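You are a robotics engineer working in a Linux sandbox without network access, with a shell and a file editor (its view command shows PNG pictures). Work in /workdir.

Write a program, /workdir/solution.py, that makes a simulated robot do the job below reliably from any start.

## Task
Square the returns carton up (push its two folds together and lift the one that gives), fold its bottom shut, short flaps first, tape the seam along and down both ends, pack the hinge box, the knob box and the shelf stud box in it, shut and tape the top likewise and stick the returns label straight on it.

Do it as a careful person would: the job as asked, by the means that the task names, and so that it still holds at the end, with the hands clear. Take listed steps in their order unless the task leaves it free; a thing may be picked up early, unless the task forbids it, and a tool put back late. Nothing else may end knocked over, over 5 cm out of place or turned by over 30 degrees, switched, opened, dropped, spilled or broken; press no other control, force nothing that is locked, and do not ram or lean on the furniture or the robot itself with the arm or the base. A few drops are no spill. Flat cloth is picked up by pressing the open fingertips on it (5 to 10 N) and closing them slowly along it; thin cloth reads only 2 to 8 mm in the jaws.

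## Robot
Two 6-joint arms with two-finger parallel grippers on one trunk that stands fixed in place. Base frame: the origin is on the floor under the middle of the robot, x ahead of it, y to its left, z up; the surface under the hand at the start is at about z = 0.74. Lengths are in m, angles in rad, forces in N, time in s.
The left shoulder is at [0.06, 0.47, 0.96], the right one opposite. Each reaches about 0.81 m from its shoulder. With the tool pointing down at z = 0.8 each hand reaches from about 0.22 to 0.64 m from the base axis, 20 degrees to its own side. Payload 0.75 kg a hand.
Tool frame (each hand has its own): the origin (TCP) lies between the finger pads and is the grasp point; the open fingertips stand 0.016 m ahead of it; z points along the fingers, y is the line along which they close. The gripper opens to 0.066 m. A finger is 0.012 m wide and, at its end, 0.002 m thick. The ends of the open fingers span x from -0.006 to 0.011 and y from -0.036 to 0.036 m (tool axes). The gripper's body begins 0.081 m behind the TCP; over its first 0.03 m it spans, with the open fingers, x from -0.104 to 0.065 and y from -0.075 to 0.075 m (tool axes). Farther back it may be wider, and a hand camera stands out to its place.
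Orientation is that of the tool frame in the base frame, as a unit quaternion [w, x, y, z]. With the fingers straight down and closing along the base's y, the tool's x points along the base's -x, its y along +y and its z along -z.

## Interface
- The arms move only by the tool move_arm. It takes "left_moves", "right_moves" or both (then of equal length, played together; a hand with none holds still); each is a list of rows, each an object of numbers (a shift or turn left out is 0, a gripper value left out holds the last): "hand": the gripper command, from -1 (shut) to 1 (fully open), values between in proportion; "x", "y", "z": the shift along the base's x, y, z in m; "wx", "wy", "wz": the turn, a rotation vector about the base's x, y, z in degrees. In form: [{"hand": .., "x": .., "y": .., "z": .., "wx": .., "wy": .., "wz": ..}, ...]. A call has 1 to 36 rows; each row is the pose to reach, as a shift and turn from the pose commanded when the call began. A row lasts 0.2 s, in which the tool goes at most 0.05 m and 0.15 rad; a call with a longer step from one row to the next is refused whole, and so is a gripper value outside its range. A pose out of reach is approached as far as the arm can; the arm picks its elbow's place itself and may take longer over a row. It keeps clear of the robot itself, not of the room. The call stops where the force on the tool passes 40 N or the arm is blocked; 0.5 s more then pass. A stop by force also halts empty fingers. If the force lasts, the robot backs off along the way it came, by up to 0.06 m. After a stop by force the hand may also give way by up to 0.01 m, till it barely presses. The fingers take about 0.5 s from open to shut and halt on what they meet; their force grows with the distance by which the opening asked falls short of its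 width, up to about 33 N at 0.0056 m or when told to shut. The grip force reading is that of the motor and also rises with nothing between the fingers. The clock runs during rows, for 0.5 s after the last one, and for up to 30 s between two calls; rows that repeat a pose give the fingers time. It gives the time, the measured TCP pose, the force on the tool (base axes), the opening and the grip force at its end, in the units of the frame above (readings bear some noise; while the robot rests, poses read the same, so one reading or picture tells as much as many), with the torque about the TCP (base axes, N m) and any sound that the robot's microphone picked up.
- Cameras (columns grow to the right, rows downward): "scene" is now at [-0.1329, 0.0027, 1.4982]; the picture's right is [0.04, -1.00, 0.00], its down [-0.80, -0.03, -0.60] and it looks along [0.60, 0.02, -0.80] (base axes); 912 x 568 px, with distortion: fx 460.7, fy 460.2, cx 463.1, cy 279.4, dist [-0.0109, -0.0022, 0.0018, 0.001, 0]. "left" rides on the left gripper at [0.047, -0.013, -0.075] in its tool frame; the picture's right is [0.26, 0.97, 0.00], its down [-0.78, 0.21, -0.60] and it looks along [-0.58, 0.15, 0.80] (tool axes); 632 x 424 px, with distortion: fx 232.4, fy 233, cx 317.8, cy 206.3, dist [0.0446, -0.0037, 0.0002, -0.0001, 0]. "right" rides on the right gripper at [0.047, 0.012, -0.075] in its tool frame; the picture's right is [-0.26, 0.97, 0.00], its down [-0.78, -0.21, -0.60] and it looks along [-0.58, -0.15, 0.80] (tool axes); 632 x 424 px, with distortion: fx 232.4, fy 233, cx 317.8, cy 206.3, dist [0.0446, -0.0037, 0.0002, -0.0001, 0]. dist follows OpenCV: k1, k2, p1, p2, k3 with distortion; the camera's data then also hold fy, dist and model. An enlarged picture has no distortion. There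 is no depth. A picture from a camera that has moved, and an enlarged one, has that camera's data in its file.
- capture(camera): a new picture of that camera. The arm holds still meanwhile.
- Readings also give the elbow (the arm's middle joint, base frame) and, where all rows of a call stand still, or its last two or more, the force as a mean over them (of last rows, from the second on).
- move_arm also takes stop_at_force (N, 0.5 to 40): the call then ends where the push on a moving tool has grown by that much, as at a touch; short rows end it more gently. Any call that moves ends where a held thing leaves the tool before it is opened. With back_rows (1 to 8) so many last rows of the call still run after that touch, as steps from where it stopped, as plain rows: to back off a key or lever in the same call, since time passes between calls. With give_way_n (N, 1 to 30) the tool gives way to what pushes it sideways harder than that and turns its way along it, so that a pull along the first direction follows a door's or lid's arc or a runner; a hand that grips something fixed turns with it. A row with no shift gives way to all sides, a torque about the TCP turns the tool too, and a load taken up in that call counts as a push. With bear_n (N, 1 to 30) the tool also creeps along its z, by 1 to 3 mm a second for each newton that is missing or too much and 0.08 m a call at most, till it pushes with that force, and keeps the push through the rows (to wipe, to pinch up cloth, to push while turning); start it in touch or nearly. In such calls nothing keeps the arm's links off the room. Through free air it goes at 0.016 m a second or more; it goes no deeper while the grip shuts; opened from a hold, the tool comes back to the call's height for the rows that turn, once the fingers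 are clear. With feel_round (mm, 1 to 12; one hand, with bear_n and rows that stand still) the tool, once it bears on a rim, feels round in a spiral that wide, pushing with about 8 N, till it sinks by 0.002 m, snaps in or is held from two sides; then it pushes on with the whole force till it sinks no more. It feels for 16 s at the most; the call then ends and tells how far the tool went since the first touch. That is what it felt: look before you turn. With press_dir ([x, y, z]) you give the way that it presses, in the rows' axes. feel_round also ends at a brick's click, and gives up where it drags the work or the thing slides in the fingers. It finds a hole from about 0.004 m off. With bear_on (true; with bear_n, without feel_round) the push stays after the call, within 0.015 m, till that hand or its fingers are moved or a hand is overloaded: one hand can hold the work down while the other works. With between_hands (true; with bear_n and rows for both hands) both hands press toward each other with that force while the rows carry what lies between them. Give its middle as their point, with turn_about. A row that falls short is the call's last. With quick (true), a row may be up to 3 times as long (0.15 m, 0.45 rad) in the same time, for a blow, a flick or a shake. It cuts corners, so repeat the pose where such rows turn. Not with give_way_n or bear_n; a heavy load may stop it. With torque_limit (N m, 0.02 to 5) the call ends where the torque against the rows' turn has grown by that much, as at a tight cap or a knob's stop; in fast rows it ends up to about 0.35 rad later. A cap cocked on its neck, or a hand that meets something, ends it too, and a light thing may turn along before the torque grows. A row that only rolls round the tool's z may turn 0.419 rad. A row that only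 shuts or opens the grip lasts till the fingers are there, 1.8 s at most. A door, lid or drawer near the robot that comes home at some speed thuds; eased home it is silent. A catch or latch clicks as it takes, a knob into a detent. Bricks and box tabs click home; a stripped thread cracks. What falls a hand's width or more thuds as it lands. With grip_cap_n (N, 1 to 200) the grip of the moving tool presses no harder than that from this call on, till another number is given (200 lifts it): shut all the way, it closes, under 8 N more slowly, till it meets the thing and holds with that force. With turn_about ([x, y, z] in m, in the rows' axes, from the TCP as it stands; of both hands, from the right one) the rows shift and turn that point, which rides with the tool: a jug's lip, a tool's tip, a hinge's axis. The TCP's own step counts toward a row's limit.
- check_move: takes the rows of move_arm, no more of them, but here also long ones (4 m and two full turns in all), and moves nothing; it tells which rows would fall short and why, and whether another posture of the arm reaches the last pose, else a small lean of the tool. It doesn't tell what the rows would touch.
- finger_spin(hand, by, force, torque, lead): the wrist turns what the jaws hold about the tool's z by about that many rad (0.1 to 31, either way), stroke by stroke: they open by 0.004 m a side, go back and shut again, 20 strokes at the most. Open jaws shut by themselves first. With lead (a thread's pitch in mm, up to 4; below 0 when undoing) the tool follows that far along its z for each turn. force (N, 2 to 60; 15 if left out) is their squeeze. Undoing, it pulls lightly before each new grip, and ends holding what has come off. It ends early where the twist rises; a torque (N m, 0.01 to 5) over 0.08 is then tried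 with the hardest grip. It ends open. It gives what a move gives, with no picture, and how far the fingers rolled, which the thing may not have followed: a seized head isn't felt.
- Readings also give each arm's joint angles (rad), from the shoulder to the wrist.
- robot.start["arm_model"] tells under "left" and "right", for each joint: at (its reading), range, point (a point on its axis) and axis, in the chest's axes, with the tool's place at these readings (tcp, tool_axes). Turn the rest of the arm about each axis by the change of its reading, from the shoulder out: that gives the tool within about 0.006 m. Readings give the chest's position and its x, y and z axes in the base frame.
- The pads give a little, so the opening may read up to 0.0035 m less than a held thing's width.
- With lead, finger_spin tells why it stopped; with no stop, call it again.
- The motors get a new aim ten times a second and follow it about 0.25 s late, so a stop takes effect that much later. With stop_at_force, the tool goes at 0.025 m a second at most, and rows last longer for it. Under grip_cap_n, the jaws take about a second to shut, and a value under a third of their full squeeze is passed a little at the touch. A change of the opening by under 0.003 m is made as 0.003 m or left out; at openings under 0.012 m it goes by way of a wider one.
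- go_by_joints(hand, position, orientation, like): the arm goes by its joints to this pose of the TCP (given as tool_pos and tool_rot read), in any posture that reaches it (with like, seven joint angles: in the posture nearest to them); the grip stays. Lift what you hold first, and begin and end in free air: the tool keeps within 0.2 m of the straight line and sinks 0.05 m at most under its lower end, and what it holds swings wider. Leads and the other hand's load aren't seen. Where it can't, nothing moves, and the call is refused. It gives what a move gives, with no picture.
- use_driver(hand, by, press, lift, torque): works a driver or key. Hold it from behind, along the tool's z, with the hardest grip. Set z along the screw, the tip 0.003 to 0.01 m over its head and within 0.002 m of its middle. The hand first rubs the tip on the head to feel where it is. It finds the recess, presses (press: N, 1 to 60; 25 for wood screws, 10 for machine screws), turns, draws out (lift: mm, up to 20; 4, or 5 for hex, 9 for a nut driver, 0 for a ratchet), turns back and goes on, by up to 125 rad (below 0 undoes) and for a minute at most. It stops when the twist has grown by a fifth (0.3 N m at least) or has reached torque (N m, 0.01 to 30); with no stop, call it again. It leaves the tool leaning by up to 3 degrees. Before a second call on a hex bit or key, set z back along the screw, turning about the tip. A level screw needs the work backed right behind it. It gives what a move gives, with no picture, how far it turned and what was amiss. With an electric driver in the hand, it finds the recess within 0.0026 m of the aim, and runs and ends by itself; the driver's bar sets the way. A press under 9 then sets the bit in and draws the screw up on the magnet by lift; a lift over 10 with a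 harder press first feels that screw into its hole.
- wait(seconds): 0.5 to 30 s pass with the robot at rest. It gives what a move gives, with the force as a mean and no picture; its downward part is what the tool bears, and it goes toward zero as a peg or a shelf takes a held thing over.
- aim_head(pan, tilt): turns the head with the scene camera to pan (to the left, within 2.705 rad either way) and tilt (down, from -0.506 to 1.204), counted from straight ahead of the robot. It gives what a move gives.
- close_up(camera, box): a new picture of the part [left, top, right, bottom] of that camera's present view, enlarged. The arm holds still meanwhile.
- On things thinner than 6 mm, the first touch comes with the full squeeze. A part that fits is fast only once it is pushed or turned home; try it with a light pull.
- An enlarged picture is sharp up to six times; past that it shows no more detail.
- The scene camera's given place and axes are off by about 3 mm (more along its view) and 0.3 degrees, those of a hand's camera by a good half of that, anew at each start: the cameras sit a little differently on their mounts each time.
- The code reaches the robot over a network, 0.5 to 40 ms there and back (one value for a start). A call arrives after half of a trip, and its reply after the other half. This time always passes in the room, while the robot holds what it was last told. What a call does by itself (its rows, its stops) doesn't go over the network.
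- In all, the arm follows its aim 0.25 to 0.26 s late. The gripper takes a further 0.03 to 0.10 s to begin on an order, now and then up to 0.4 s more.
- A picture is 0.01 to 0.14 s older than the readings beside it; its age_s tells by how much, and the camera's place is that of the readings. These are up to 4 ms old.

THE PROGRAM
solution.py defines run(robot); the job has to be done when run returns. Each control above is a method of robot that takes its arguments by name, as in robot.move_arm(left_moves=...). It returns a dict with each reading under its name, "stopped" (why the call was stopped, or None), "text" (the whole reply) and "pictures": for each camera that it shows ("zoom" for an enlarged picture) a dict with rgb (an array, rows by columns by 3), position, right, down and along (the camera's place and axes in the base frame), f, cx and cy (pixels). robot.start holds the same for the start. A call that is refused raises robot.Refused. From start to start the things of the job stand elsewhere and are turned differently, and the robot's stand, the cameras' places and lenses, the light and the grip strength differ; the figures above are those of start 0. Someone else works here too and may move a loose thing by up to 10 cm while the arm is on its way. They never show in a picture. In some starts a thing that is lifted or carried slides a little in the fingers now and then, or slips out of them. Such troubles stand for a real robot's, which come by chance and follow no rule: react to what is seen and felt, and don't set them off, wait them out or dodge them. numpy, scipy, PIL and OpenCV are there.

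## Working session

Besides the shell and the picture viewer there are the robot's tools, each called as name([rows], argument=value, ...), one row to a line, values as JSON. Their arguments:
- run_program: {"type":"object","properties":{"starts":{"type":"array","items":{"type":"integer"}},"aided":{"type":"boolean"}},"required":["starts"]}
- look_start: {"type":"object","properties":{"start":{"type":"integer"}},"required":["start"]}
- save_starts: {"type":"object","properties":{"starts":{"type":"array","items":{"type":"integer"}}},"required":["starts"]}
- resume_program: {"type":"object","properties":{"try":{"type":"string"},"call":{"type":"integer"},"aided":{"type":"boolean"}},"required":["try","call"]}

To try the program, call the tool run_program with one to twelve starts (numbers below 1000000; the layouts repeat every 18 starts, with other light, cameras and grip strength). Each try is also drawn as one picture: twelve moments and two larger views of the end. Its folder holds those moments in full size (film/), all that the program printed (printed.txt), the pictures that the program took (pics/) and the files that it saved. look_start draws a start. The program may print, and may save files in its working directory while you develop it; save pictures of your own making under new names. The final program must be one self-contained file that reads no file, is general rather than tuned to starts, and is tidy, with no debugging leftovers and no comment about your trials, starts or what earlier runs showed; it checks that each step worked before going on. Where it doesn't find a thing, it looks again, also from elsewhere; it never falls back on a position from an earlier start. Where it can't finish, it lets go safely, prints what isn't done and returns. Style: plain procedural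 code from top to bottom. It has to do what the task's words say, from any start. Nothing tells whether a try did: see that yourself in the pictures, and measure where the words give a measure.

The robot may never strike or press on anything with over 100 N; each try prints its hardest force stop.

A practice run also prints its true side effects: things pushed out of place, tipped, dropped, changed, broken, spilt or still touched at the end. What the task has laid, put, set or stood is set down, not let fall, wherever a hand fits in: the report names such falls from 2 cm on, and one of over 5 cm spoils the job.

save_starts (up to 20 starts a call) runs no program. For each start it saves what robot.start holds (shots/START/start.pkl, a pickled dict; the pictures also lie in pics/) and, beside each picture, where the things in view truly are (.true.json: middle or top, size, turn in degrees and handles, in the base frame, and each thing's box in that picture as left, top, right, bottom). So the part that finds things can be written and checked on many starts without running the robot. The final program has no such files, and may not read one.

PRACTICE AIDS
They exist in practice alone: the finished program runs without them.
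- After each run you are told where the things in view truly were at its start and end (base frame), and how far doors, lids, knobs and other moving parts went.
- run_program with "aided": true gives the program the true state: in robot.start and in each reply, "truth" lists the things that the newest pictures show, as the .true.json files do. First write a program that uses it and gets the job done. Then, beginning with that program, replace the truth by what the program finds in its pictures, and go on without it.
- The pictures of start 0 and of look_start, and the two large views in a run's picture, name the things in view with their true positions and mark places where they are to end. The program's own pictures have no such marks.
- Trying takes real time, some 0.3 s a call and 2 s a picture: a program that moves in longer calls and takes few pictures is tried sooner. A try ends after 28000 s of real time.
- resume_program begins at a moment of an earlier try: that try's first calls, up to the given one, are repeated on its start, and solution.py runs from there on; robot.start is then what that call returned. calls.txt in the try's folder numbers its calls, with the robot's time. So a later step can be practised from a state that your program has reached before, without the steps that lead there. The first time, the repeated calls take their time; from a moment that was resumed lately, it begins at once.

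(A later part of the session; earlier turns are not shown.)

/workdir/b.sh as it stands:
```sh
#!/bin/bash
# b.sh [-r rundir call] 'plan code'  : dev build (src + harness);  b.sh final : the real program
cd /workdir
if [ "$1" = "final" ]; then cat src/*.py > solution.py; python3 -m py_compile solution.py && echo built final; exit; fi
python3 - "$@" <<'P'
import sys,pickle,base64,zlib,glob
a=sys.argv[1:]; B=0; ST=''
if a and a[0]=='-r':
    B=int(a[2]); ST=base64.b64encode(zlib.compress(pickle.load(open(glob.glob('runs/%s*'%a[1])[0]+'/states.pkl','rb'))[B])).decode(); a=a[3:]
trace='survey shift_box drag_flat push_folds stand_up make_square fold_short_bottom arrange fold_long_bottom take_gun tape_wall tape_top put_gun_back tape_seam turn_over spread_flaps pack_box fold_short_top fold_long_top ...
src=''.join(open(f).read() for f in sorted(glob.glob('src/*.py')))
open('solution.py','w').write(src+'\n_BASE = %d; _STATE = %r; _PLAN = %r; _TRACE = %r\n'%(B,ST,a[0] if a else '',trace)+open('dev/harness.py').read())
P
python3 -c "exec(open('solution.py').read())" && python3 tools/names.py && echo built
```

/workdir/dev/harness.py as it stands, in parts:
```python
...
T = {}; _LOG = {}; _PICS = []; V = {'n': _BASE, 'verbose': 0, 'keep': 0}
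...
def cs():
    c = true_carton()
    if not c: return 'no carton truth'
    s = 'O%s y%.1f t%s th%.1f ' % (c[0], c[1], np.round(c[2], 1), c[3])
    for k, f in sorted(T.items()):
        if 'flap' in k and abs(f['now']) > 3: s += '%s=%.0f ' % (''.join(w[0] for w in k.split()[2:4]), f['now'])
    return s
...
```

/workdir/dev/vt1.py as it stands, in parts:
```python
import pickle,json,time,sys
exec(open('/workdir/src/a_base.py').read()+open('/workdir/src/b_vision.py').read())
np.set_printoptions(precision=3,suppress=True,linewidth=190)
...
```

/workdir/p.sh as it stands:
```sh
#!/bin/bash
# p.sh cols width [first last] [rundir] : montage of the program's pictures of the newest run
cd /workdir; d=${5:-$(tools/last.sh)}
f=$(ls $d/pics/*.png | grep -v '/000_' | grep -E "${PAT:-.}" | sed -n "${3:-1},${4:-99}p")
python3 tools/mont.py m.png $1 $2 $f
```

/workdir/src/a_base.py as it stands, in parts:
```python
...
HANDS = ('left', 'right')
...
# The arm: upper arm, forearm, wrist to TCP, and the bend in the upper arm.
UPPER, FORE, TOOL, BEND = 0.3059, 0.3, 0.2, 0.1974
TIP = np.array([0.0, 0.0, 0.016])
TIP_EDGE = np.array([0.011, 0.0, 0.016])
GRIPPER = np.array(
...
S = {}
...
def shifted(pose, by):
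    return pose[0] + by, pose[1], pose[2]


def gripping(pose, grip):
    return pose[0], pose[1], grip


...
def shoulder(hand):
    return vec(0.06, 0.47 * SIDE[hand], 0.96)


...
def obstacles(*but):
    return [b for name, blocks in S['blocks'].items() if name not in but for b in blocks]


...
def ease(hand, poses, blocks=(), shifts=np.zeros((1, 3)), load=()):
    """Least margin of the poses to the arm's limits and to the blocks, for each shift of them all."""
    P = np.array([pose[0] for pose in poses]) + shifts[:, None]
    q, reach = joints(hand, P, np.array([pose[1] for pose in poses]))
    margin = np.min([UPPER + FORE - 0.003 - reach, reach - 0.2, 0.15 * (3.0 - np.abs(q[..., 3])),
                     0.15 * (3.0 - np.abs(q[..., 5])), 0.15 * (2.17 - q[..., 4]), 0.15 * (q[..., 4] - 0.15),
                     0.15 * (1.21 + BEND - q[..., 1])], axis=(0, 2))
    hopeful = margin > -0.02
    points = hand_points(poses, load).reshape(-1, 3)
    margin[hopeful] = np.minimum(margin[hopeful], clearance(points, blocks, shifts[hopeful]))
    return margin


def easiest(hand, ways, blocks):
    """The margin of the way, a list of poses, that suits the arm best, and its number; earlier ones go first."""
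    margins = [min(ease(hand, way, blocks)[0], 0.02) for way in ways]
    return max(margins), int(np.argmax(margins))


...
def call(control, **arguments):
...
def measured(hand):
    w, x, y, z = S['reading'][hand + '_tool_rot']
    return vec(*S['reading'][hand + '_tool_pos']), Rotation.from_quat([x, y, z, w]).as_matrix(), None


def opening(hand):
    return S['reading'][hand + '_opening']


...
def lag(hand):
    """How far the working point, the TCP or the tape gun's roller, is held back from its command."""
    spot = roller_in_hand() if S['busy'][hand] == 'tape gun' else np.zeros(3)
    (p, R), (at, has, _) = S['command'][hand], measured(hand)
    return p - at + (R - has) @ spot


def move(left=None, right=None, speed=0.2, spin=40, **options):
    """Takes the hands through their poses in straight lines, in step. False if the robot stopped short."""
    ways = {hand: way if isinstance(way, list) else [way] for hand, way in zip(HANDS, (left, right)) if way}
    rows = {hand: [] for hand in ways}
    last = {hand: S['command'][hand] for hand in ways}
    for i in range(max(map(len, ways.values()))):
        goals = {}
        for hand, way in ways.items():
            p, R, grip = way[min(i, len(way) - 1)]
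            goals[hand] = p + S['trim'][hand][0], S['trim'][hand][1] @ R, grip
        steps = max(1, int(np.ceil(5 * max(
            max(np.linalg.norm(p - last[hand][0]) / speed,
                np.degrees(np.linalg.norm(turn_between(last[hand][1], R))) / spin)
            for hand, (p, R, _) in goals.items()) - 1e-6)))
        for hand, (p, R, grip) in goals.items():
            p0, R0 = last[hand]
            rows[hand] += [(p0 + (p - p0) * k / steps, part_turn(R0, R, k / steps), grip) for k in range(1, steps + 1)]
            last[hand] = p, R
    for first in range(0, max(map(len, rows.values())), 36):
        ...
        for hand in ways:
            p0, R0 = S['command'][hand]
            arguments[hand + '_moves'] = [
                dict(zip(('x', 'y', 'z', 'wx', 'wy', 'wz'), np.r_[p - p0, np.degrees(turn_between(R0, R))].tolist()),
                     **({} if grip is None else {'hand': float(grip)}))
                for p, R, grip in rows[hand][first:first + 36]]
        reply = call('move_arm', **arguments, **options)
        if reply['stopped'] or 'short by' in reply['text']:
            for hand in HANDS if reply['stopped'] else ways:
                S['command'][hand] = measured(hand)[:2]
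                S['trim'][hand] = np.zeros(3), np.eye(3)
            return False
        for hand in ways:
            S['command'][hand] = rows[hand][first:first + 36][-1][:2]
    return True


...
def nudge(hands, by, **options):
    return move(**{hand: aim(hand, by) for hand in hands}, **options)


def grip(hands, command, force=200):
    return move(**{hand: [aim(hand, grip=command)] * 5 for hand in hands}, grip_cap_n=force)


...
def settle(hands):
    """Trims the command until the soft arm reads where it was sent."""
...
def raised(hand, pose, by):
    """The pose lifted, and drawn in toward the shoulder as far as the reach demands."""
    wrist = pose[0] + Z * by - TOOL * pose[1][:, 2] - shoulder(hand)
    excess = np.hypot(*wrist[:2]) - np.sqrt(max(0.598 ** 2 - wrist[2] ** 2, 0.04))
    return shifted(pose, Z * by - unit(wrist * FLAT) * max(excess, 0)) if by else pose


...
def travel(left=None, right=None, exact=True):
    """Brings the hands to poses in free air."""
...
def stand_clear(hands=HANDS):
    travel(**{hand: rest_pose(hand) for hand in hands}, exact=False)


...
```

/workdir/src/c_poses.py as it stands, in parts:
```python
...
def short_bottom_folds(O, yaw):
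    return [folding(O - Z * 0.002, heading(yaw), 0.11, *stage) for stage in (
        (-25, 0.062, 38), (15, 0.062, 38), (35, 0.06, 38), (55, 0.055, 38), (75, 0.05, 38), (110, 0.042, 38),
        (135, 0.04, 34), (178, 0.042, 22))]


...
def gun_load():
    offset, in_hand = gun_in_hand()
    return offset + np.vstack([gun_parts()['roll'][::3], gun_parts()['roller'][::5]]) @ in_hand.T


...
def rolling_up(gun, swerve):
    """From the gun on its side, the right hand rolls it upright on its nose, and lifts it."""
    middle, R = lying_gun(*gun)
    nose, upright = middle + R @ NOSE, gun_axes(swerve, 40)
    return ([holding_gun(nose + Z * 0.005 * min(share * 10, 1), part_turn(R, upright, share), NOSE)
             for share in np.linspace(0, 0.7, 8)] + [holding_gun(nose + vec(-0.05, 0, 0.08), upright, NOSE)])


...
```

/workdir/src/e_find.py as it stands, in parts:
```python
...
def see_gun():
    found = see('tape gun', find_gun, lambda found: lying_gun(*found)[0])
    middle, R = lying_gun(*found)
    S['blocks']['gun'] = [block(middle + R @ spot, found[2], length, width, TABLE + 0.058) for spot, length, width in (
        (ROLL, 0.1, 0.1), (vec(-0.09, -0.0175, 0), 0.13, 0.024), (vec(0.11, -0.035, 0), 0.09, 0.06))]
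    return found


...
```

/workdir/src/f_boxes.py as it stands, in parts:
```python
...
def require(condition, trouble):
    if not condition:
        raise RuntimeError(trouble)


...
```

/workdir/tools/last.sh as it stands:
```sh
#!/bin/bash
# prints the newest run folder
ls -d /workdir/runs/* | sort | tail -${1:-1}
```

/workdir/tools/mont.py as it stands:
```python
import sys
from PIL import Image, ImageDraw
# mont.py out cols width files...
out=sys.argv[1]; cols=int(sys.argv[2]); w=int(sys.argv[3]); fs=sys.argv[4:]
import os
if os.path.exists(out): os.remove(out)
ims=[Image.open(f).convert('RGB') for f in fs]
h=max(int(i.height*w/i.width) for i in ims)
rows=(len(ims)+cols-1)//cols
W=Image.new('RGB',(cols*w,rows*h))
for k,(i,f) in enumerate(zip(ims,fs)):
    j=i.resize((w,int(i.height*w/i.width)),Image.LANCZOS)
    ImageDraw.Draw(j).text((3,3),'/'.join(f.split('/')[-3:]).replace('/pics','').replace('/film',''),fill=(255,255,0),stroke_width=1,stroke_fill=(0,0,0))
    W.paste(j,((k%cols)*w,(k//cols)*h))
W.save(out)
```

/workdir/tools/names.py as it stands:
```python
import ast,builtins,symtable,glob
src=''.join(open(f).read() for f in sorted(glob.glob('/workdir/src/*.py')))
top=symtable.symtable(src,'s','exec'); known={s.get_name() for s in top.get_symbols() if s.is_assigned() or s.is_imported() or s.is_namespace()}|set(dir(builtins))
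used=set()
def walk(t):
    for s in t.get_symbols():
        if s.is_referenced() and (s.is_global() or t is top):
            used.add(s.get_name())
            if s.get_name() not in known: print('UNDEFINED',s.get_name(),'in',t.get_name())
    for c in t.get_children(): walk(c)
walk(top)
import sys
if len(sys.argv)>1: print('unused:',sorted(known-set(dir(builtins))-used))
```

View /workdir/m.png

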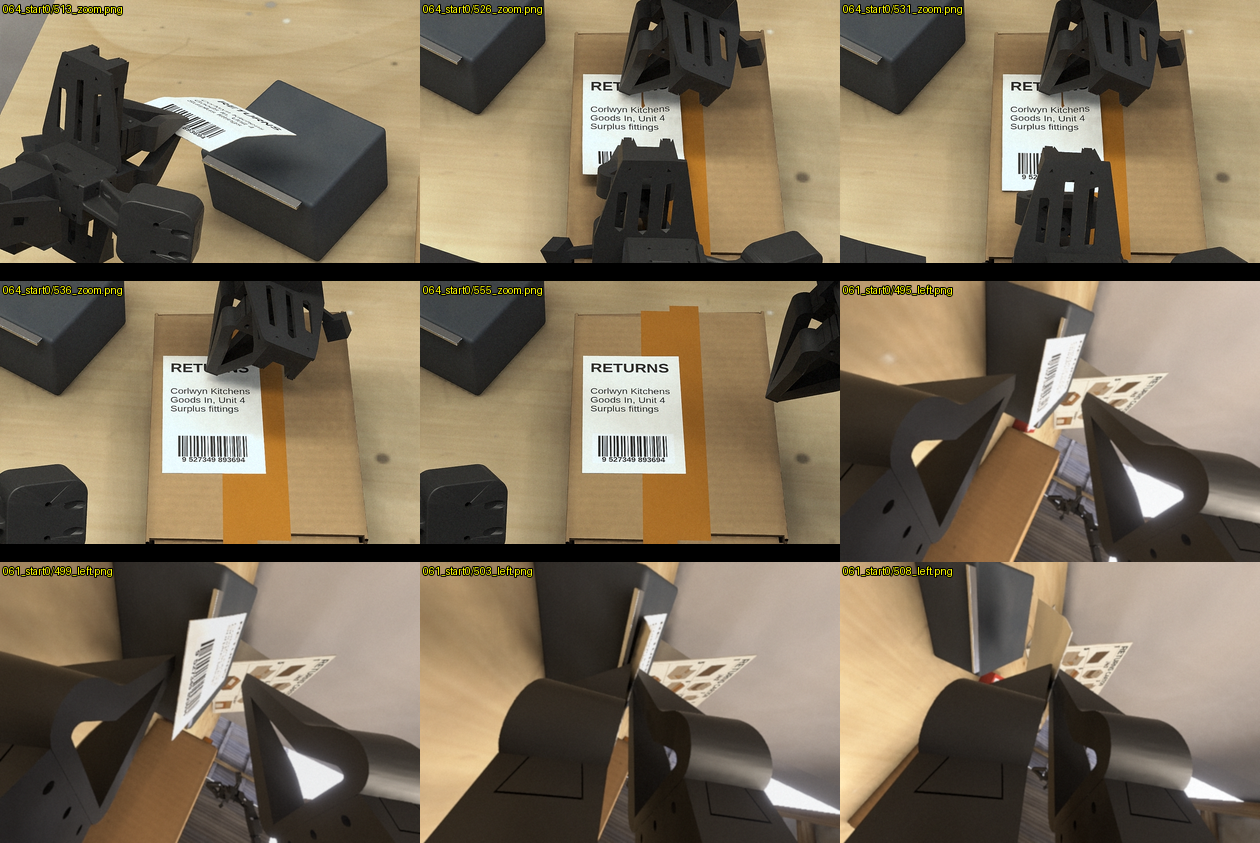

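```bash
cd /workdir && cat > src/h_tape.py <<'P'


# ---------------------------------------------------------------- the tape

def gun_way(gun):
    """The way of rolling this gun upright that suits the right arm."""
    ways = [rolling_up(gun, swerve) for swerve in (-30, -45, -15, -60, 0)]
    return ways[easiest('right', ways, obstacles('gun'))[1]]


def carry_gun(poses, **options):
    require(move(right=poses, **options) and opening('right') > 0.01, 'the tape gun has slipped or caught')


def take_gun():
    gun = see_gun()
    way = gun_way(gun)
    travel(right=gripping(shifted(way[0], Z * 0.07), 0.4))
    move(right=gripping(way[0], 0.4), speed=0.07)
    require(lag('right')[2] > -0.018, 'a finger has landed on the tape gun')
    settle(['right'])
    grip(['right'], -1)
    require(0.011 < opening('right') < 0.024, 'the fingers have missed the handle of the tape gun')
    S['busy']['right'], S['load']['right'] = 'tape gun', gun_load()
    del S['blocks']['gun']
    carry_gun(way[1:], spin=24)


def put_gun_back():
    way = gun_way(S['gun home'])
    travel(right=way[-1])
    carry_gun([shifted(pose, Z * 0.002) for pose in way[-2::-1]], speed=0.08, spin=24)
    grip(['right'], 0.4)
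    S['busy']['right'], S['load']['right'] = None, ()
    nudge(['right'], Z * 0.08)
    stand_clear(['right'])
    see_gun()
P
./b.sh -r 071 150 'V["keep"]=1
fold_long_bottom(); hands(); peek()
take_gun(); hands()
O,yaw=S["carton"]
travel(right=taping(O,yaw,0.07,0.04)); hands(); peek(0.3,lid(O)+heading(yaw)*0.07+Z*0.08); print(T.get("blue tape gun")); mark("hover")
'
```

```text
built
```

resume_program(try="071_start0", call=150, aided=true)

```text
start 0: the program ran to its end; ended at 285 s after 16 calls; force stops 0; side effects: rt carton back bottom is still touched; rt carton front bottom is still touched; picture: runs/072_start0/film.png
truly, at the start (base frame, m): returns carton middle [0.375, -0.132, 0.742], turned -90.0 degrees; hinge box middle [0.338, 0.208, 0.759], turned -56.0 degrees; returns carton inside top [0.331, -0.133, 0.818], turned -90.0 degrees; knob box middle [0.325, 0.058, 0.759], turned 24.0 degrees; shelf stud box middle [0.531, 0.038, 0.754], turned 117.0 degrees; returns label middle [0.523, 0.204, 0.815], turned -117.0 degrees; returns carton left wall middle [0.375, -0.097, 0.748], turned to 2.0 degrees (shut 90.0, open 0.0); returns carton left bottom flap middle [0.29, -0.098, 0.748], turned to 0.0 degrees (shut 90.0, open 0.0); returns carton front bottom flap middle [0.287, -0.133, 0.742], turned to 0.0 degrees (shut 90.0, open 0.0); label feeder middle [0.546, 0.193, 0.777], turned -117.0 degrees; returns carton left top flap middle [0.46, -0.097, 0.748], turned to 0.0 degrees (shut 90.0, open 0.0); returns carton front top flap middle [0.464, -0.132, 0.742], turned to 0.0 degrees (shut 90.0, open 0.0); returns carton back wall middle [0.376, -0.282, 0.751], turned to 178.0 degrees (shut 90.0, open 0.0); returns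 carton back bottom flap middle [0.288, -0.283, 0.751], turned to 0.0 degrees (shut 90.0, open 0.0); returns carton back top flap middle [0.465, -0.282, 0.751], turned to 0.0 degrees (shut 90.0, open 0.0)
truly, at the end (base frame, m): returns carton middle [0.416, -0.157, 0.866], turned -11.0 degrees; hinge box middle [0.337, 0.245, 0.759], turned -151.0 degrees; returns carton inside top [0.431, -0.082, 0.911], turned -11.0 degrees; knob box middle [0.294, 0.341, 0.759], turned -150.0 degrees; shelf stud box middle [0.593, 0.322, 0.754], turned 149.0 degrees; returns label middle [0.523, 0.204, 0.815], turned -117.0 degrees; returns carton back bottom flap middle [0.448, -0.016, 0.954], turned to 14.0 degrees (shut 90.0, open 0.0); returns carton front bottom flap middle [0.419, -0.144, 0.953], turned to 20.5 degrees (shut 90.0, open 0.0); returns carton back wall middle [0.45, -0.007, 0.866], turned to 91.4 degrees (shut 90.0, open 0.0); returns carton right bottom flap middle [0.505, -0.096, 0.917], turned to 83.9 degrees (shut 90.0, open 0.0); returns carton left bottom flap middle [0.36, -0.069, 0.914], turned to 89.3 degrees (shut 90.0, open 0.0); returns carton right wall middle [0.543, -0.104, 0.866], turned to 88.6 degrees (shut 90.0, open 0.0); returns carton left wall middle [0.323, -0.06, 0.866], turned to 88.6 degrees (shut 90.0, open 0.0); returns carton back top flap middle [0.449, -0.008, 0.778], turned to 0.7 degrees (shut 90.0, open 0.0); returns carton front top flap middle [0.416, -0.156, 0.778], turned to 1.1 degrees (shut 90.0, open 0.0); returns carton right top flap middle [0.543, -0.104, 0.782], turned to -1.2 degrees (shut 90.0, open 0.0)
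truly, parts that move: returns carton left wall turns from 90 (shut) to 0 (open) degrees: 2 at the start, 2 to 95.8 on the way, 88.6 at the end; returns carton left bottom flap turns from 90 (shut) to 0 (open) degrees: 0 at the start, -12.3 to 147.1 on the way, 89.3 at the end; returns carton front bottom flap turns from 90 (shut) to 0 (open) degrees: 0 at the start, -0.8 to 20.5 on the way, 20.5 at the end; returns carton left top flap turns from 90 (shut) to 0 (open) degrees: 0 at the start, -1.5 to 1.7 on the way, -1.3 at the end; returns carton front top flap turns from 90 (shut) to 0 (open) degrees: 0 at the start, 0 to 4.6 on the way, 1.1 at the end; returns carton back wall turns from 90 (shut) to 0 (open) degrees: 178 at the start, 84.2 to 178 on the way, 91.4 at the end; returns carton back bottom flap turns from 90 (shut) to 0 (open) degrees: 0 at the start, -8.2 to 14 on the way, 14 at the end; returns carton back top flap turns from 90 (shut) to 0 (open) degrees: 0 at the start, -1.7 to 5 on the way, 0.7 at the end
   carton #151 [ 0.357 -0.08 ] -91.8 [ 1.  2. 92. 91.] m0.97 err [ 3. -2.] -1.8  th87.4 lb=92 rb=89 
   choose to_turn [ 0.39 -0.06] 0 28
   choose to_shut_bottom [ 0.38 -0.08] -10 30
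   carton #156 [ 0.416 -0.048] -42.3 [ 2.  1. 89. 95.] m0.94 err [ 2. -3.] -0.3  th87.4 lb=92 rb=89 
   carton #161 [ 0.434 -0.085] -10.7 [-0.  0. 93. 91.] m0.90 err [ 3. -4.] -0.7  th87.4 lb=92 rb=83 
MARK 161 arrange t=279 real=20 O[ 0.431 -0.081  0.866] y-10.0 t[-0. -0. -1.] th87.4 lb=92 rb=83 
  File "<string>", line 2, in <module>
  File "solution.py", line 1545, in g
    r = f(*a, **k)
  File "solution.py", line 1442, in fold_long_bottom
    require(max(lag(hand) @ heading(yaw - 90 * SIDE[hand]) for hand in HANDS) < 0.016, 'the long flaps jam')
    ~~~~~~~^^^^^^^^^^^^^^^^^^^^^^^^^^^^^^^^^^^^^^^^^^^^^^^^^^^^^^^^^^^^^^^^^^^^^^^^^^^^^^^^^^^^^^^^^^^^^^^^^
  File "solution.py", line 1141, in require
    raise RuntimeError(trouble)
RuntimeError: the long flaps jam

   at error #165 l[ 0.461 -0.011  0.978] lag[-20 -20   5] F[-4 11  2] o66 r[ 0.434 -0.159  0.98 ] lag[ 0 14 24] F[-4 -9  2] o66
MARK 165 error t=285 real=24 O[ 0.432 -0.082  0.866] y-11.0 t[-0. -0. -1.] th88.6 bb=14 fb=20 lb=89 rb=84
```

```bash
cd /workdir && python3 - <<'P'
s=open('dev/harness.py').read()
s=s.replace("""    if not c: return 'no carton truth'
    s = 'O%s y%.1f t%s th%.1f ' % (c[0], c[1], np.round(c[2], 1), c[3])
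""","""    s = 'O%s y%.1f t%s th%.1f ' % (c[0], c[1], np.round(c[2], 1), c[3]) if c else ' '.join('w%.1f' % f['now'] for k, f in T.items() if 'left wall' in k) + ' '
""")
open('dev/harness.py','w').write(s)
P
./b.sh -r 071 144 'V["verbose"]=2
O,yaw=S["carton"]; peek()
folds = short_bottom_folds(O, yaw)
travel(*[shifted(pose, Z * 0.04) for pose in folds[0]])
move_both(folds, speed=0.07); peek()
F=lambda *a: folding(O-Z*0.002, heading(yaw), 0.11, *a)
move(F(178,0.035,10)[0], F(178,0.042,34)[1], speed=0.07); call("wait",seconds=15); print(cs()); peek()
move(F(178,0.042,34)[0], F(178,0.035,10)[1], speed=0.07); call("wait",seconds=15); print(cs()); peek()
move_both([folding(O, heading(yaw), 0.11, *stage) for stage in ((130,0.04,30),(100, 0.04, 38), (70, 0.045, 38), (35, 0.06, 38), (-10, 0.08, 38), (-40, 0.1, 38))], speed=0.1)
S["flaps"]=0,90; peek(); mark("short")
O,yaw=arrange(to_shut_bottom, SEAM_YAWS)
'
```

```text
built
```

resume_program(try="071_start0", call=144, aided=true)

```text
start 0: the program ran to its end; ended at 283 s after 26 calls; force stops 0; side effects: none; picture: runs/073_start0/film.png
truly, at the start (base frame, m): returns carton middle [0.375, -0.132, 0.742], turned -90.0 degrees; hinge box middle [0.338, 0.208, 0.759], turned -56.0 degrees; returns carton inside top [0.331, -0.133, 0.818], turned -90.0 degrees; knob box middle [0.325, 0.058, 0.759], turned 24.0 degrees; shelf stud box middle [0.531, 0.038, 0.754], turned 117.0 degrees; returns label middle [0.523, 0.204, 0.815], turned -117.0 degrees; returns carton left wall middle [0.375, -0.097, 0.748], turned to 2.0 degrees (shut 90.0, open 0.0); returns carton left bottom flap middle [0.29, -0.098, 0.748], turned to 0.0 degrees (shut 90.0, open 0.0); returns carton front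 bottom flap middle [0.287, -0.133, 0.742], turned to 0.0 degrees (shut 90.0, open 0.0); label feeder middle [0.546, 0.193, 0.777], turned -117.0 degrees; returns carton left top flap middle [0.46, -0.097, 0.748], turned to 0.0 degrees (shut 90.0, open 0.0); returns carton front top flap middle [0.464, -0.132, 0.742], turned to 0.0 degrees (shut 90.0, open 0.0); returns carton back wall middle [0.376, -0.282, 0.751], turned to 178.0 degrees (shut 90.0, open 0.0); returns carton back bottom flap middle [0.288, -0.283, 0.751], turned to 0.0 degrees (shut 90.0, open 0.0); returns carton back top flap middle [0.465, -0.282, 0.751], turned to 0.0 degrees (shut 90.0, open 0.0)
truly, at the end (base frame, m): returns carton middle [0.403, -0.158, 0.866], turned -13.0 degrees; hinge box middle [0.337, 0.245, 0.759], turned -151.0 degrees; returns carton inside top [0.421, -0.083, 0.911], turned -13.0 degrees; knob box middle [0.294, 0.341, 0.759], turned -150.0 degrees; shelf stud box middle [0.593, 0.322, 0.754], turned 149.0 degrees; returns label middle [0.523, 0.204, 0.815], turned -117.0 degrees; returns carton back wall middle [0.445, -0.01, 0.866], turned to 92.6 degrees (shut 90.0, open 0.0); returns carton front bottom flap middle [0.403, -0.159, 0.955], turned to -1.3 degrees (shut 90.0, open 0.0); returns carton back top flap middle [0.445, -0.01, 0.778], turned to 0.3 degrees (shut 90.0, open 0.0); returns carton front top flap middle [0.403, -0.157, 0.778], turned to 1.1 degrees (shut 90.0, open 0.0); returns carton back bottom flap middle [0.445, -0.01, 0.955], turned to 0.5 degrees (shut 90.0, open 0.0); returns carton left bottom flap middle [0.352, -0.068, 0.908], turned to 97.8 degrees (shut 90.0, open 0.0); returns carton left wall middle [0.315, -0.058, 0.866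], turned to 87.4 degrees (shut 90.0, open 0.0); returns carton left top flap middle [0.314, -0.058, 0.782], turned to -1.3 degrees (shut 90.0, open 0.0); returns carton right bottom flap middle [0.496, -0.1, 0.911], turned to 93.7 degrees (shut 90.0, open 0.0); returns carton right wall middle [0.533, -0.11, 0.866], turned to 87.4 degrees (shut 90.0, open 0.0)
truly, parts that move: returns carton left wall turns from 90 (shut) to 0 (open) degrees: 2 at the start, 2 to 95.8 on the way, 87.4 at the end; returns carton left bottom flap turns from 90 (shut) to 0 (open) degrees: 0 at the start, -12.3 to 160.8 on the way, 97.8 at the end; returns carton front bottom flap turns from 90 (shut) to 0 (open) degrees: 0 at the start, -1.6 to 0 on the way, -1.3 at the end; returns carton left top flap turns from 90 (shut) to 0 (open) degrees: 0 at the start, -1.5 to 1.7 on the way, -1.3 at the end; returns carton front top flap turns from 90 (shut) to 0 (open) degrees: 0 at the start, 0 to 4.9 on the way, 1.1 at the end; returns carton back wall turns from 90 (shut) to 0 (open) degrees: 178 at the start, 84.2 to 178 on the way, 92.6 at the end; returns carton back bottom flap turns from 90 (shut) to 0 (open) degrees: 0 at the start, -8.2 to 8 on the way, 0.5 at the end; returns carton back top flap turns from 90 (shut) to 0 (open) degrees: 0 at the start, 0 to 5 on the way, 0.3 at the end
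 0.352 -0.237  1.016] lag[10 -3 24] F[-3 -1 -1] o66
    th88.8  #148 l[0.358 0.067 1.016] lag[-5  0  7] F[ 3 -2  0] o66 r[ 0.355 -0.239  1.017] lag[10 -3 25] F[-1 -1 -2] o66
    th88.1 ft=4 lb=147 rb=136  #149 l[0.346 0.001 0.908] lag[  8  13 -13] F[ 1 -9  4] o66 r[ 0.363 -0.174  0.919] lag[  2 -15  -4] F[-3  3 18] o66
    th88.5 ft=5 lb=161 rb=134  #151 l[0.344 0.004 0.903] lag[10  7 -2] F[-4 -2  0] o66 r[ 0.361 -0.176  0.915] lag[  4 -17   0] F[ 3  7 16] o65
O[ 0.35  -0.082  0.866] y-90.0 t[-0. -0. -1.] th88.6 ft=5 lb=161 rb=134 
    th92.3 lb=141 rb=154  #154 l[0.348 0.009 0.906] lag[ 6  9 -9] F[ 2 -6  8] o65 r[ 0.358 -0.155  0.929] lag[  8 -30  -8] F[-2  8 13] o65
O[ 0.351 -0.071  0.877] y-91.0 t[-0.  -0.1 -1. ] th92.5 lb=141 rb=154 
    th90.7 lb=98 rb=94  #157 l[0.355 0.102 0.999] lag[-1  2  5] F[ 4 -3  0] o66 r[ 0.36  -0.275  1.001] lag[ 5 -4 22] F[4 1 1] o66
MARK 158 short t=265 real=62 O[ 0.354 -0.073  0.866] y-92.0 t[-0. -0. -1.] th90.7 lb=98 rb=94 
   carton #159 [ 0.356 -0.075] -91.8 [-0.  2. 90. 91.] m0.98 err [ 2. -3.] 0.2  th90.7 lb=98 rb=94 
   choose to_turn [ 0.39 -0.06] 0 28
   choose to_shut_bottom [ 0.38 -0.08] -10 30
    th90.7 lb=98 rb=94  #160 l[0.359 0.071 0.875] lag[ 1  2 -6] F[1 0 1] o0 r[ 0.347 -0.221  0.853] lag[ 5 -3 17] F[1 0 1] o0
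    th90.7 lb=98 rb=94  #161 l[0.36  0.073 0.869] lag[ 1  2 -5] F[ 1 -1  2] o0 r[ 0.344 -0.224  0.86 ] lag[13 -4 26] F[ 0  0 -2] o0
    th90.7 lb=98 rb=94  #162 l[0.36  0.074 0.869] lag[ 1  2 -5] F[1 0 2] o0 r[ 0.35  -0.224  0.87 ] lag[14 -4 26] F[-2  1 -2] o0
    th87.4 lb=98 rb=94  #163 l[0.286 0.05  0.858] lag[-2 -2  6] F[ 2 -3 -2] o0 r[ 0.5   -0.166  0.872] lag[10 -3 24] F[-4 -2  1] o0
   carton #164 [ 0.429 -0.038] -44.1 [ 2.  1. 90. 96.] m0.95 err [ 3. -3.] -0.1  th87.4 lb=98 rb=94 
    th87.4 lb=98 rb=94  #165 l[0.5   0.048 0.871] lag[ 3 -1 -1] F[1 0 0] o0 r[ 0.35  -0.126  0.849] lag[ 6  2 20] F[-1 -1  2] o0
    th87.4 lb=98 rb=94  #166 l[0.505 0.048 0.867] lag[ 0 -2  1] F[ 2 -1  0] o0 r[ 0.351 -0.122  0.859] lag[11  1 31] F[-1 -1 -3] o0
    th87.4 lb=98 rb=94  #167 l[0.504 0.049 0.864] lag[-1 -4  6] F[ 4 -1  0] o0 r[ 0.355 -0.122  0.871] lag[11  0 30] F[ 0  0 -2] o0
    th87.4 lb=98 rb=94  #168 l[0.397 0.032 0.861] lag[ 2  1 10] F[ 3 -3 -1] o0 r[ 0.365 -0.191  0.875] lag[ 8 -4 25] F[ 2  2 -1] o0
   carton #169 [ 0.426 -0.087] -13.5 [-1.  2. 91. 94.] m0.94 err [ 3. -3.] -0.5  th87.4 lb=98 rb=94 
MARK 169 arrange t=282 real=80 O[ 0.424 -0.084  0.866] y-13.0 t[-0. -0. -1.] th87.4 lb=98 rb=94
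```

```bash
cd /workdir && python3 - <<'P'
s=open('src/a_base.py').read()
s=s.replace('''def move(left=None, right=None, speed''','''def within_reach(hand, p, R):
    wrist = p - TOOL * R[:, 2] - shoulder(hand)
    return p - wrist * max(1 - REACH / np.linalg.norm(wrist), 0)


def take_stock(hands, fell_short):
    """After a stop the command is the measured pose; after a row that fell short it has to be set so."""
    for hand in hands:
        S['command'][hand], S['trim'][hand] = measured(hand)[:2], (np.zeros(3), np.eye(3))
        if fell_short:
            try:
                call('go_by_joints', hand=hand, position=list(S['reading'][hand + '_tool_pos']),
                     orientation=list(S['reading'][hand + '_tool_rot']), like=list(S['reading'][hand + '_joint angles']))
            except RuntimeError as refusal:
                print(refusal)


def move(left=None, right=None, speed''')
s=s.replace('''            goals[hand] = p + S['trim'][hand][0], S['trim'][hand][1] @ R, grip
''','''            R = S['trim'][hand][1] @ R
            goals[hand] = within_reach(hand, p + S['trim'][hand][0], R), R, grip
''')
s=s.replace('''            for hand in HANDS if reply['stopped'] else ways:
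                S['command'][hand] = measured(hand)[:2]
                S['trim'][hand] = np.zeros(3), np.eye(3)
            return False''','''            take_stock(HANDS if reply['stopped'] else ways, not reply['stopped'])
            return False''')
s=s.replace("UPPER, FORE, TOOL, BEND = 0.3059, 0.3, 0.2, 0.1974\n","UPPER, FORE, TOOL, BEND = 0.3059, 0.3, 0.2, 0.1974\nREACH = 0.601\n")
s=s.replace("np.sqrt(max(0.598 ** 2 - wrist[2] ** 2, 0.04))","np.sqrt(max((REACH - 0.005) ** 2 - wrist[2] ** 2, 0.04))")
s=s.replace("[UPPER + FORE - 0.003 - reach,","[REACH - reach,")
open('src/a_base.py','w').write(s)
s=open('src/c_poses.py').read()
s=s.replace("(135, 0.04, 34), (178, 0.042, 22))]","(135, 0.04, 34), (172, 0.042, 18))]")
open('src/c_poses.py','w').write(s)
P
./b.sh -r 071 113 'stand_up(); hands(); make_square(); hands()
V["verbose"]=2; peek(); fold_short_bottom(); V["verbose"]=0
O,yaw=see_standing(); over=vec(0.39,-0.06,O[2]); normal=yaw+180
travel(*turning(O,yaw,normal,0.022,False))
for place,a,gap in [(O,0,-0.006),(over,0,-0.006)]+[(over,a,-0.006) for a in (12,24,36,46)]+[(over,46,0.025)]:
    move_both([turning(place,yaw+a,normal+a,gap,False)],speed=0.08); hands(cs()[:32])
'
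```

```text
built
```

resume_program(try="071_start0", call=113, aided=true)

```text
start 0: the program ran to its end; ended at 314 s after 66 calls; force stops 0; side effects: none; picture: runs/074_start0/film.png
truly, at the start (base frame, m): returns carton middle [0.375, -0.132, 0.742], turned -90.0 degrees; hinge box middle [0.338, 0.208, 0.759], turned -56.0 degrees; returns carton inside top [0.331, -0.133, 0.818], turned -90.0 degrees; knob box middle [0.325, 0.058, 0.759], turned 24.0 degrees; shelf stud box middle [0.531, 0.038, 0.754], turned 117.0 degrees; returns label middle [0.523, 0.204, 0.815], turned -117.0 degrees; returns carton left wall middle [0.375, -0.097, 0.748], turned to 2.0 degrees (shut 90.0, open 0.0); returns carton left bottom flap middle [0.29, -0.098, 0.748], turned to 0.0 degrees (shut 90.0, open 0.0); returns carton front bottom flap middle [0.287, -0.133, 0.742], turned to 0.0 degrees (shut 90.0, open 0.0); label feeder middle [0.546, 0.193, 0.777], turned -117.0 degrees; returns carton left top flap middle [0.46, -0.097, 0.748], turned to 0.0 degrees (shut 90.0, open 0.0); returns carton front top flap middle [0.464, -0.132, 0.742], turned to 0.0 degrees (shut 90.0, open 0.0); returns carton back wall middle [0.376, -0.282, 0.751], turned to 178.0 degrees (shut 90.0, open 0.0); returns carton back bottom flap middle [0.288, -0.283, 0.751], turned to 0.0 degrees (shut 90.0, open 0.0); returns carton back top flap middle [0.465, -0.282, 0.751], turned to 0.0 degrees (shut 90.0, open 0.0)
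truly, at the end (base frame, m): returns carton middle [0.308, -0.144, 0.866], turned -1.0 degrees; hinge box middle [0.337, 0.245, 0.759], turned -151.0 degrees; returns carton inside top [0.309, -0.067, 0.911], turned -1.0 degrees; knob box middle [0.294, 0.341, 0.759], turned -150.0 degrees; shelf stud box middle [0.593, 0.322, 0.754], turned 149.0 degrees; returns label middle [0.523, 0.204, 0.815], turned -117.0 degrees; blue tape gun middle [0.5, -0.542, 0.769], turned 10.0 degrees
truly, parts that move: returns carton left wall turns from 90 (shut) to 0 (open) degrees: 2 at the start, 2 to 95.8 on the way, 61.2 at the end; returns carton left bottom flap turns from 90 (shut) to 0 (open) degrees: 0 at the start, -20.3 to 8.6 on the way, 2.6 at the end; returns carton front bottom flap turns from 90 (shut) to 0 (open) degrees: 0 at the start, -5.3 to 0.4 on the way, 0.4 at the end; returns carton left top flap turns from 90 (shut) to 0 (open) degrees: 0 at the start, -1.5 to 1.7 on the way, -1.2 at the end; returns carton front top flap turns from 90 (shut) to 0 (open) degrees: 0 at the start, -0.5 to 2.1 on the way, 0.9 at the end; returns carton back wall turns from 90 (shut) to 0 (open) degrees: 178 at the start, 84.2 to 178 on the way, 118.8 at the end; returns carton back bottom flap turns from 90 (shut) to 0 (open) degrees: 0 at the start, -8.6 to 8.6 on the way, -0.7 at the end; returns carton back top flap turns from 90 (shut) to 0 (open) degrees: 0 at the start, 0 to 9.1 on the way, 0.8 at the end
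   carton #115 [ 0.373 -0.182] -87.4 [37.] m0.97 err [ -1. -19.] -0.2  th35.2 
   choose to_stand [ 0.37 -0.18] -90 40
MARK 123 stand_up t=170 real=22  
    #123 l[0.284 0.623 1.036] lag[-2  2 -6] F[3 2 1] o66 r[ 0.283 -0.623  1.035] lag[-1 -1 -5] F[ 2 -1  1] o66
   carton #124 [ 0.349 -0.164] -83.6 [36.  2.  1.  1. -0.] m0.99 err [ 3. -6.] -0.6  th33.8 
   choose to_fold_short [ 0.36 -0.09] -90 25
   carton #133 [ 0.308 -0.122] -58.5 [ 54.  23.  -0. -17.  -1.] m0.98 err [-2. -2.] 0.5  th54.8 
   carton #142 [ 0.365 -0.08 ] -94.6 [ 83.   1. -14. -14.   0.] m0.95   
   carton #151 [ 0.357 -0.096] -88.5 [ 86.   6.   2. -13.   0.] m0.99   
   carton #160 [ 0.355 -0.074] -91.7 [ 88.   8.   1. -12.  -0.] m0.98   
MARK 160 make_square t=259 real=123  
    #160 l[0.287 0.621 1.034] lag[-5  3 -4] F[2 2 0] o66 r[ 0.284 -0.624  1.037] lag[-3 -1 -7] F[ 3 -1  1] o66
    th87.5 lb=-14  #162 l[0.359 0.083 1.014] lag[ 0 -2  4] F[-3  3  1] o66 r[ 0.352 -0.23   1.024] lag[-1  3 -6] F[1 0 1] o66
    th87.5 lb=-14  #163 l[0.362 0.079 1.014] lag[-2 -2  7] F[ 0  1 -1] o66 r[ 0.351 -0.228  1.018] lag[-2  3 -6] F[0 1 1] o66
    th87.5 lb=-14  #164 l[0.362 0.079 1.015] lag[-4  0  9] F[ 2 -1  0] o66 r[ 0.351 -0.228  1.017] lag[-2  3 -6] F[1 0 1] o66
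    th57.6  #165 l[0.355 0.023 0.897] lag[ 1 -3  2] F[-2  4 -1] o66 r[ 0.362 -0.153  0.93 ] lag[-11 -13 -45] F[-4 -3 30] o66
    th61.2  #167 l[0.361 0.113 1.002] lag[-2  3  5] F[ 3 -3  0] o66 r[ 0.349 -0.261  0.995] lag[ 0 -1 -2] F[3 1 0] o66
MARK 167 fold_short_bottom t=303 real=171 O[ 0.345 -0.077  0.866] y-1.0 t[-0. -0. -1.] th61.2 
               ^^^^^^^^^^^^^^^^^^^^^^^^^^^^^^^^^^^^^^^^^^^^^^^^^^^
  File "solution.py", line 1561, in g
    r = f(*a, **k)
  File "solution.py", line 1098, in see_carton
    x, y, yaw, *rest = finder(look_close(at_height(O, z + 0.03), 0.46)) or search('the carton', finder)
                                                                           ~~~~~~^^^^^^^^^^^^^^^^^^^^^^
  File "solution.py", line 1050, in search
    raise RuntimeError('I cannot find ' + what)
RuntimeError: I cannot find the carton

   at error #178 l[0.285 0.622 1.035] lag[-4  3 -5] F[2 1 0] o66 r[ 0.28  -0.622  1.031] lag[ 2 -3 -1] F[ 0  0 -3] o66
MARK 178 error t=314 real=185
```

View /workdir/runs/074_start0/film.png

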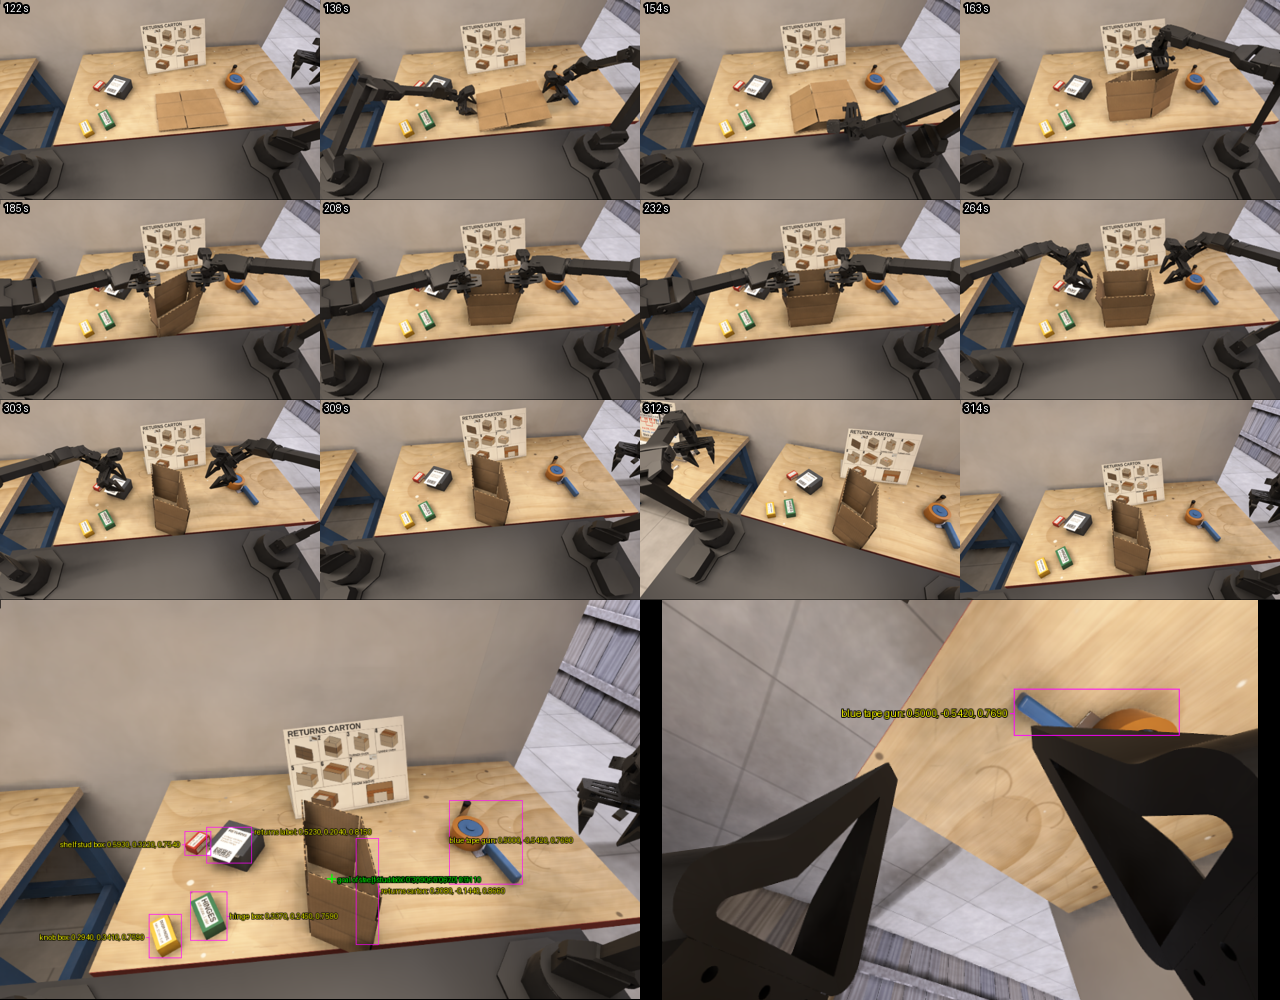

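```bash
cd /workdir && ./b.sh -r 074 160 'O,yaw=S["carton"]; peek(); print(cs())
folds = short_bottom_folds(O, yaw)
travel(*[shifted(pose, Z * 0.04) for pose in folds[0]]); peek(0.35,O+Z*0.08)
for f in folds[:5]:
    move_both([f],speed=0.07); peek(0.35,O+Z*0.08); hands(cs())
'
```

```text
built
```

resume_program(try="074_start0", call=160, aided=true)

```text
start 0: the program ran to its end; ended at 271 s after 16 calls; force stops 0; side effects: rt carton left bottom is still touched; rt carton front bottom is still touched; rt carton right bottom is still touched; picture: runs/075_start0/film.png
truly, at the start (base frame, m): returns carton middle [0.375, -0.132, 0.742], turned -90.0 degrees; hinge box middle [0.338, 0.208, 0.759], turned -56.0 degrees; returns carton inside top [0.331, -0.133, 0.818], turned -90.0 degrees; knob box middle [0.325, 0.058, 0.759], turned 24.0 degrees; shelf stud box middle [0.531, 0.038, 0.754], turned 117.0 degrees; returns label middle [0.523, 0.204, 0.815], turned -117.0 degrees; returns carton left wall middle [0.375, -0.097, 0.748], turned to 2.0 degrees (shut 90.0, open 0.0); returns carton left bottom flap middle [0.29, -0.098, 0.748], turned to 0.0 degrees (shut 90.0, open 0.0); returns carton front bottom flap middle [0.287, -0.133, 0.742], turned to 0.0 degrees (shut 90.0, open 0.0); label feeder middle [0.546, 0.193, 0.777], turned -117.0 degrees; returns carton left top flap middle [0.46, -0.097, 0.748], turned to 0.0 degrees (shut 90.0, open 0.0); returns carton front top flap middle [0.464, -0.132, 0.742], turned to 0.0 degrees (shut 90.0, open 0.0); returns carton back wall middle [0.376, -0.282, 0.751], turned to 178.0 degrees (shut 90.0, open 0.0); returns carton back bottom flap middle [0.288, -0.283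, 0.751], turned to 0.0 degrees (shut 90.0, open 0.0); returns carton back top flap middle [0.465, -0.282, 0.751], turned to 0.0 degrees (shut 90.0, open 0.0)
truly, at the end (base frame, m): returns carton middle [0.288, -0.09, 0.866], turned -24.0 degrees; hinge box middle [0.337, 0.245, 0.759], turned -151.0 degrees; returns carton inside top [0.32, -0.02, 0.911], turned -24.0 degrees; knob box middle [0.294, 0.341, 0.759], turned -150.0 degrees; shelf stud box middle [0.593, 0.322, 0.754], turned 149.0 degrees; returns label middle [0.523, 0.204, 0.815], turned -117.0 degrees; returns carton front bottom flap middle [0.288, -0.091, 0.955], turned to -2.1 degrees (shut 90.0, open 0.0); returns carton back bottom flap middle [0.436, -0.05, 0.955], turned to -1.4 degrees (shut 90.0, open 0.0); returns carton left bottom flap middle [0.262, -0.026, 0.951], turned to 4.7 degrees (shut 90.0, open 0.0); returns carton right bottom flap middle [0.462, -0.116, 0.951], turned to 2.6 degrees (shut 90.0, open 0.0); returns carton back wall middle [0.436, -0.051, 0.866], turned to 142.4 degrees (shut 90.0, open 0.0); returns carton left wall middle [0.261, -0.023, 0.866], turned to 37.6 degrees (shut 90.0, open 0.0); returns carton right wall middle [0.463, -0.117, 0.866], turned to 37.6 degrees (shut 90.0, open 0.0); returns carton front top flap middle [0.288, -0.09, 0.778], turned to -0.9 degrees (shut 90.0, open 0.0); returns carton left top flap middle [0.261, -0.023, 0.782], turned to -1.3 degrees (shut 90.0, open 0.0); returns carton back top flap middle [0.436, -0.052, 0.778], turned to 0.8 degrees (shut 90.0, open 0.0)
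truly, parts that move: returns carton left wall turns from 90 (shut) to 0 (open) degrees: 2 at the start, 2 to 92.8 on the way, 37.6 at the end; returns carton left bottom flap turns from 90 (shut) to 0 (open) degrees: 0 at the start, -20.3 to 17.2 on the way, 4.7 at the end; returns carton front bottom flap turns from 90 (shut) to 0 (open) degrees: 0 at the start, -6.9 to 0 on the way, -2.1 at the end; returns carton left top flap turns from 90 (shut) to 0 (open) degrees: 0 at the start, -1.4 to 1.4 on the way, -1.3 at the end; returns carton front top flap turns from 90 (shut) to 0 (open) degrees: 0 at the start, -1 to 2.1 on the way, -0.9 at the end; returns carton back wall turns from 90 (shut) to 0 (open) degrees: 178 at the start, 87.2 to 178 on the way, 142.4 at the end; returns carton back bottom flap turns from 90 (shut) to 0 (open) degrees: 0 at the start, -8.6 to 8.6 on the way, -1.4 at the end; returns carton back top flap turns from 90 (shut) to 0 (open) degrees: 0 at the start, 0 to 9.1 on the way, 0.8 at the end
 
   O[ 0.354 -0.072  0.866] y-92.0 t[-0. -0. -1.] th87.5 lb=-14  #167 l[0.359 0.082 0.987] lag[-2 -2 -5] F[0 0 2] o66 r[ 0.352 -0.227  0.98 ] lag[-2  2 -7] F[1 1 2] o66
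   O[ 0.354 -0.072  0.866] y-90.0 t[-0. -0. -1.] th86.7 lb=4 rb=7  #169 l[0.36  0.046 0.986] lag[-4 -8  3] F[-2  6 -1] o66 r[ 0.351 -0.191  0.98 ] lag[ 0  8 -2] F[-2 -4  0] o66
   O[ 0.379 -0.067  0.866] y-62.0 t[-0. -0. -1.] th58.3 fb=-6 lb=15 rb=6  #171 l[0.359 0.027 0.977] lag[-4 -9  3] F[-1  5  0] o66 r[ 0.352 -0.171  0.972] lag[-1  8 -2] F[-3 -3 -1] o66
   O[ 0.388 -0.076  0.866] y-45.0 t[-0. -0. -1.] th39.7 lb=6 rb=4  #173 l[0.354 0.007 0.964] lag[ 0 -6  3] F[-3  4 -1] o66 r[ 0.357 -0.154  0.964] lag[-5  7 -7] F[-2 -4  4] o66
   O[ 0.362 -0.071  0.866] y-24.0 t[-0. -0. -1.] th37.6 lb=5  #175 l[ 0.354 -0.004  0.95 ] lag[ 0 -5  4] F[-3  5  1] o66 r[ 0.356 -0.141  0.951] lag[-4  5 -7] F[-2 -2  4] o66
```

```bash
cd /workdir && PAT=zoom ./p.sh 3 420 2 7
```

```text
(no output)
```

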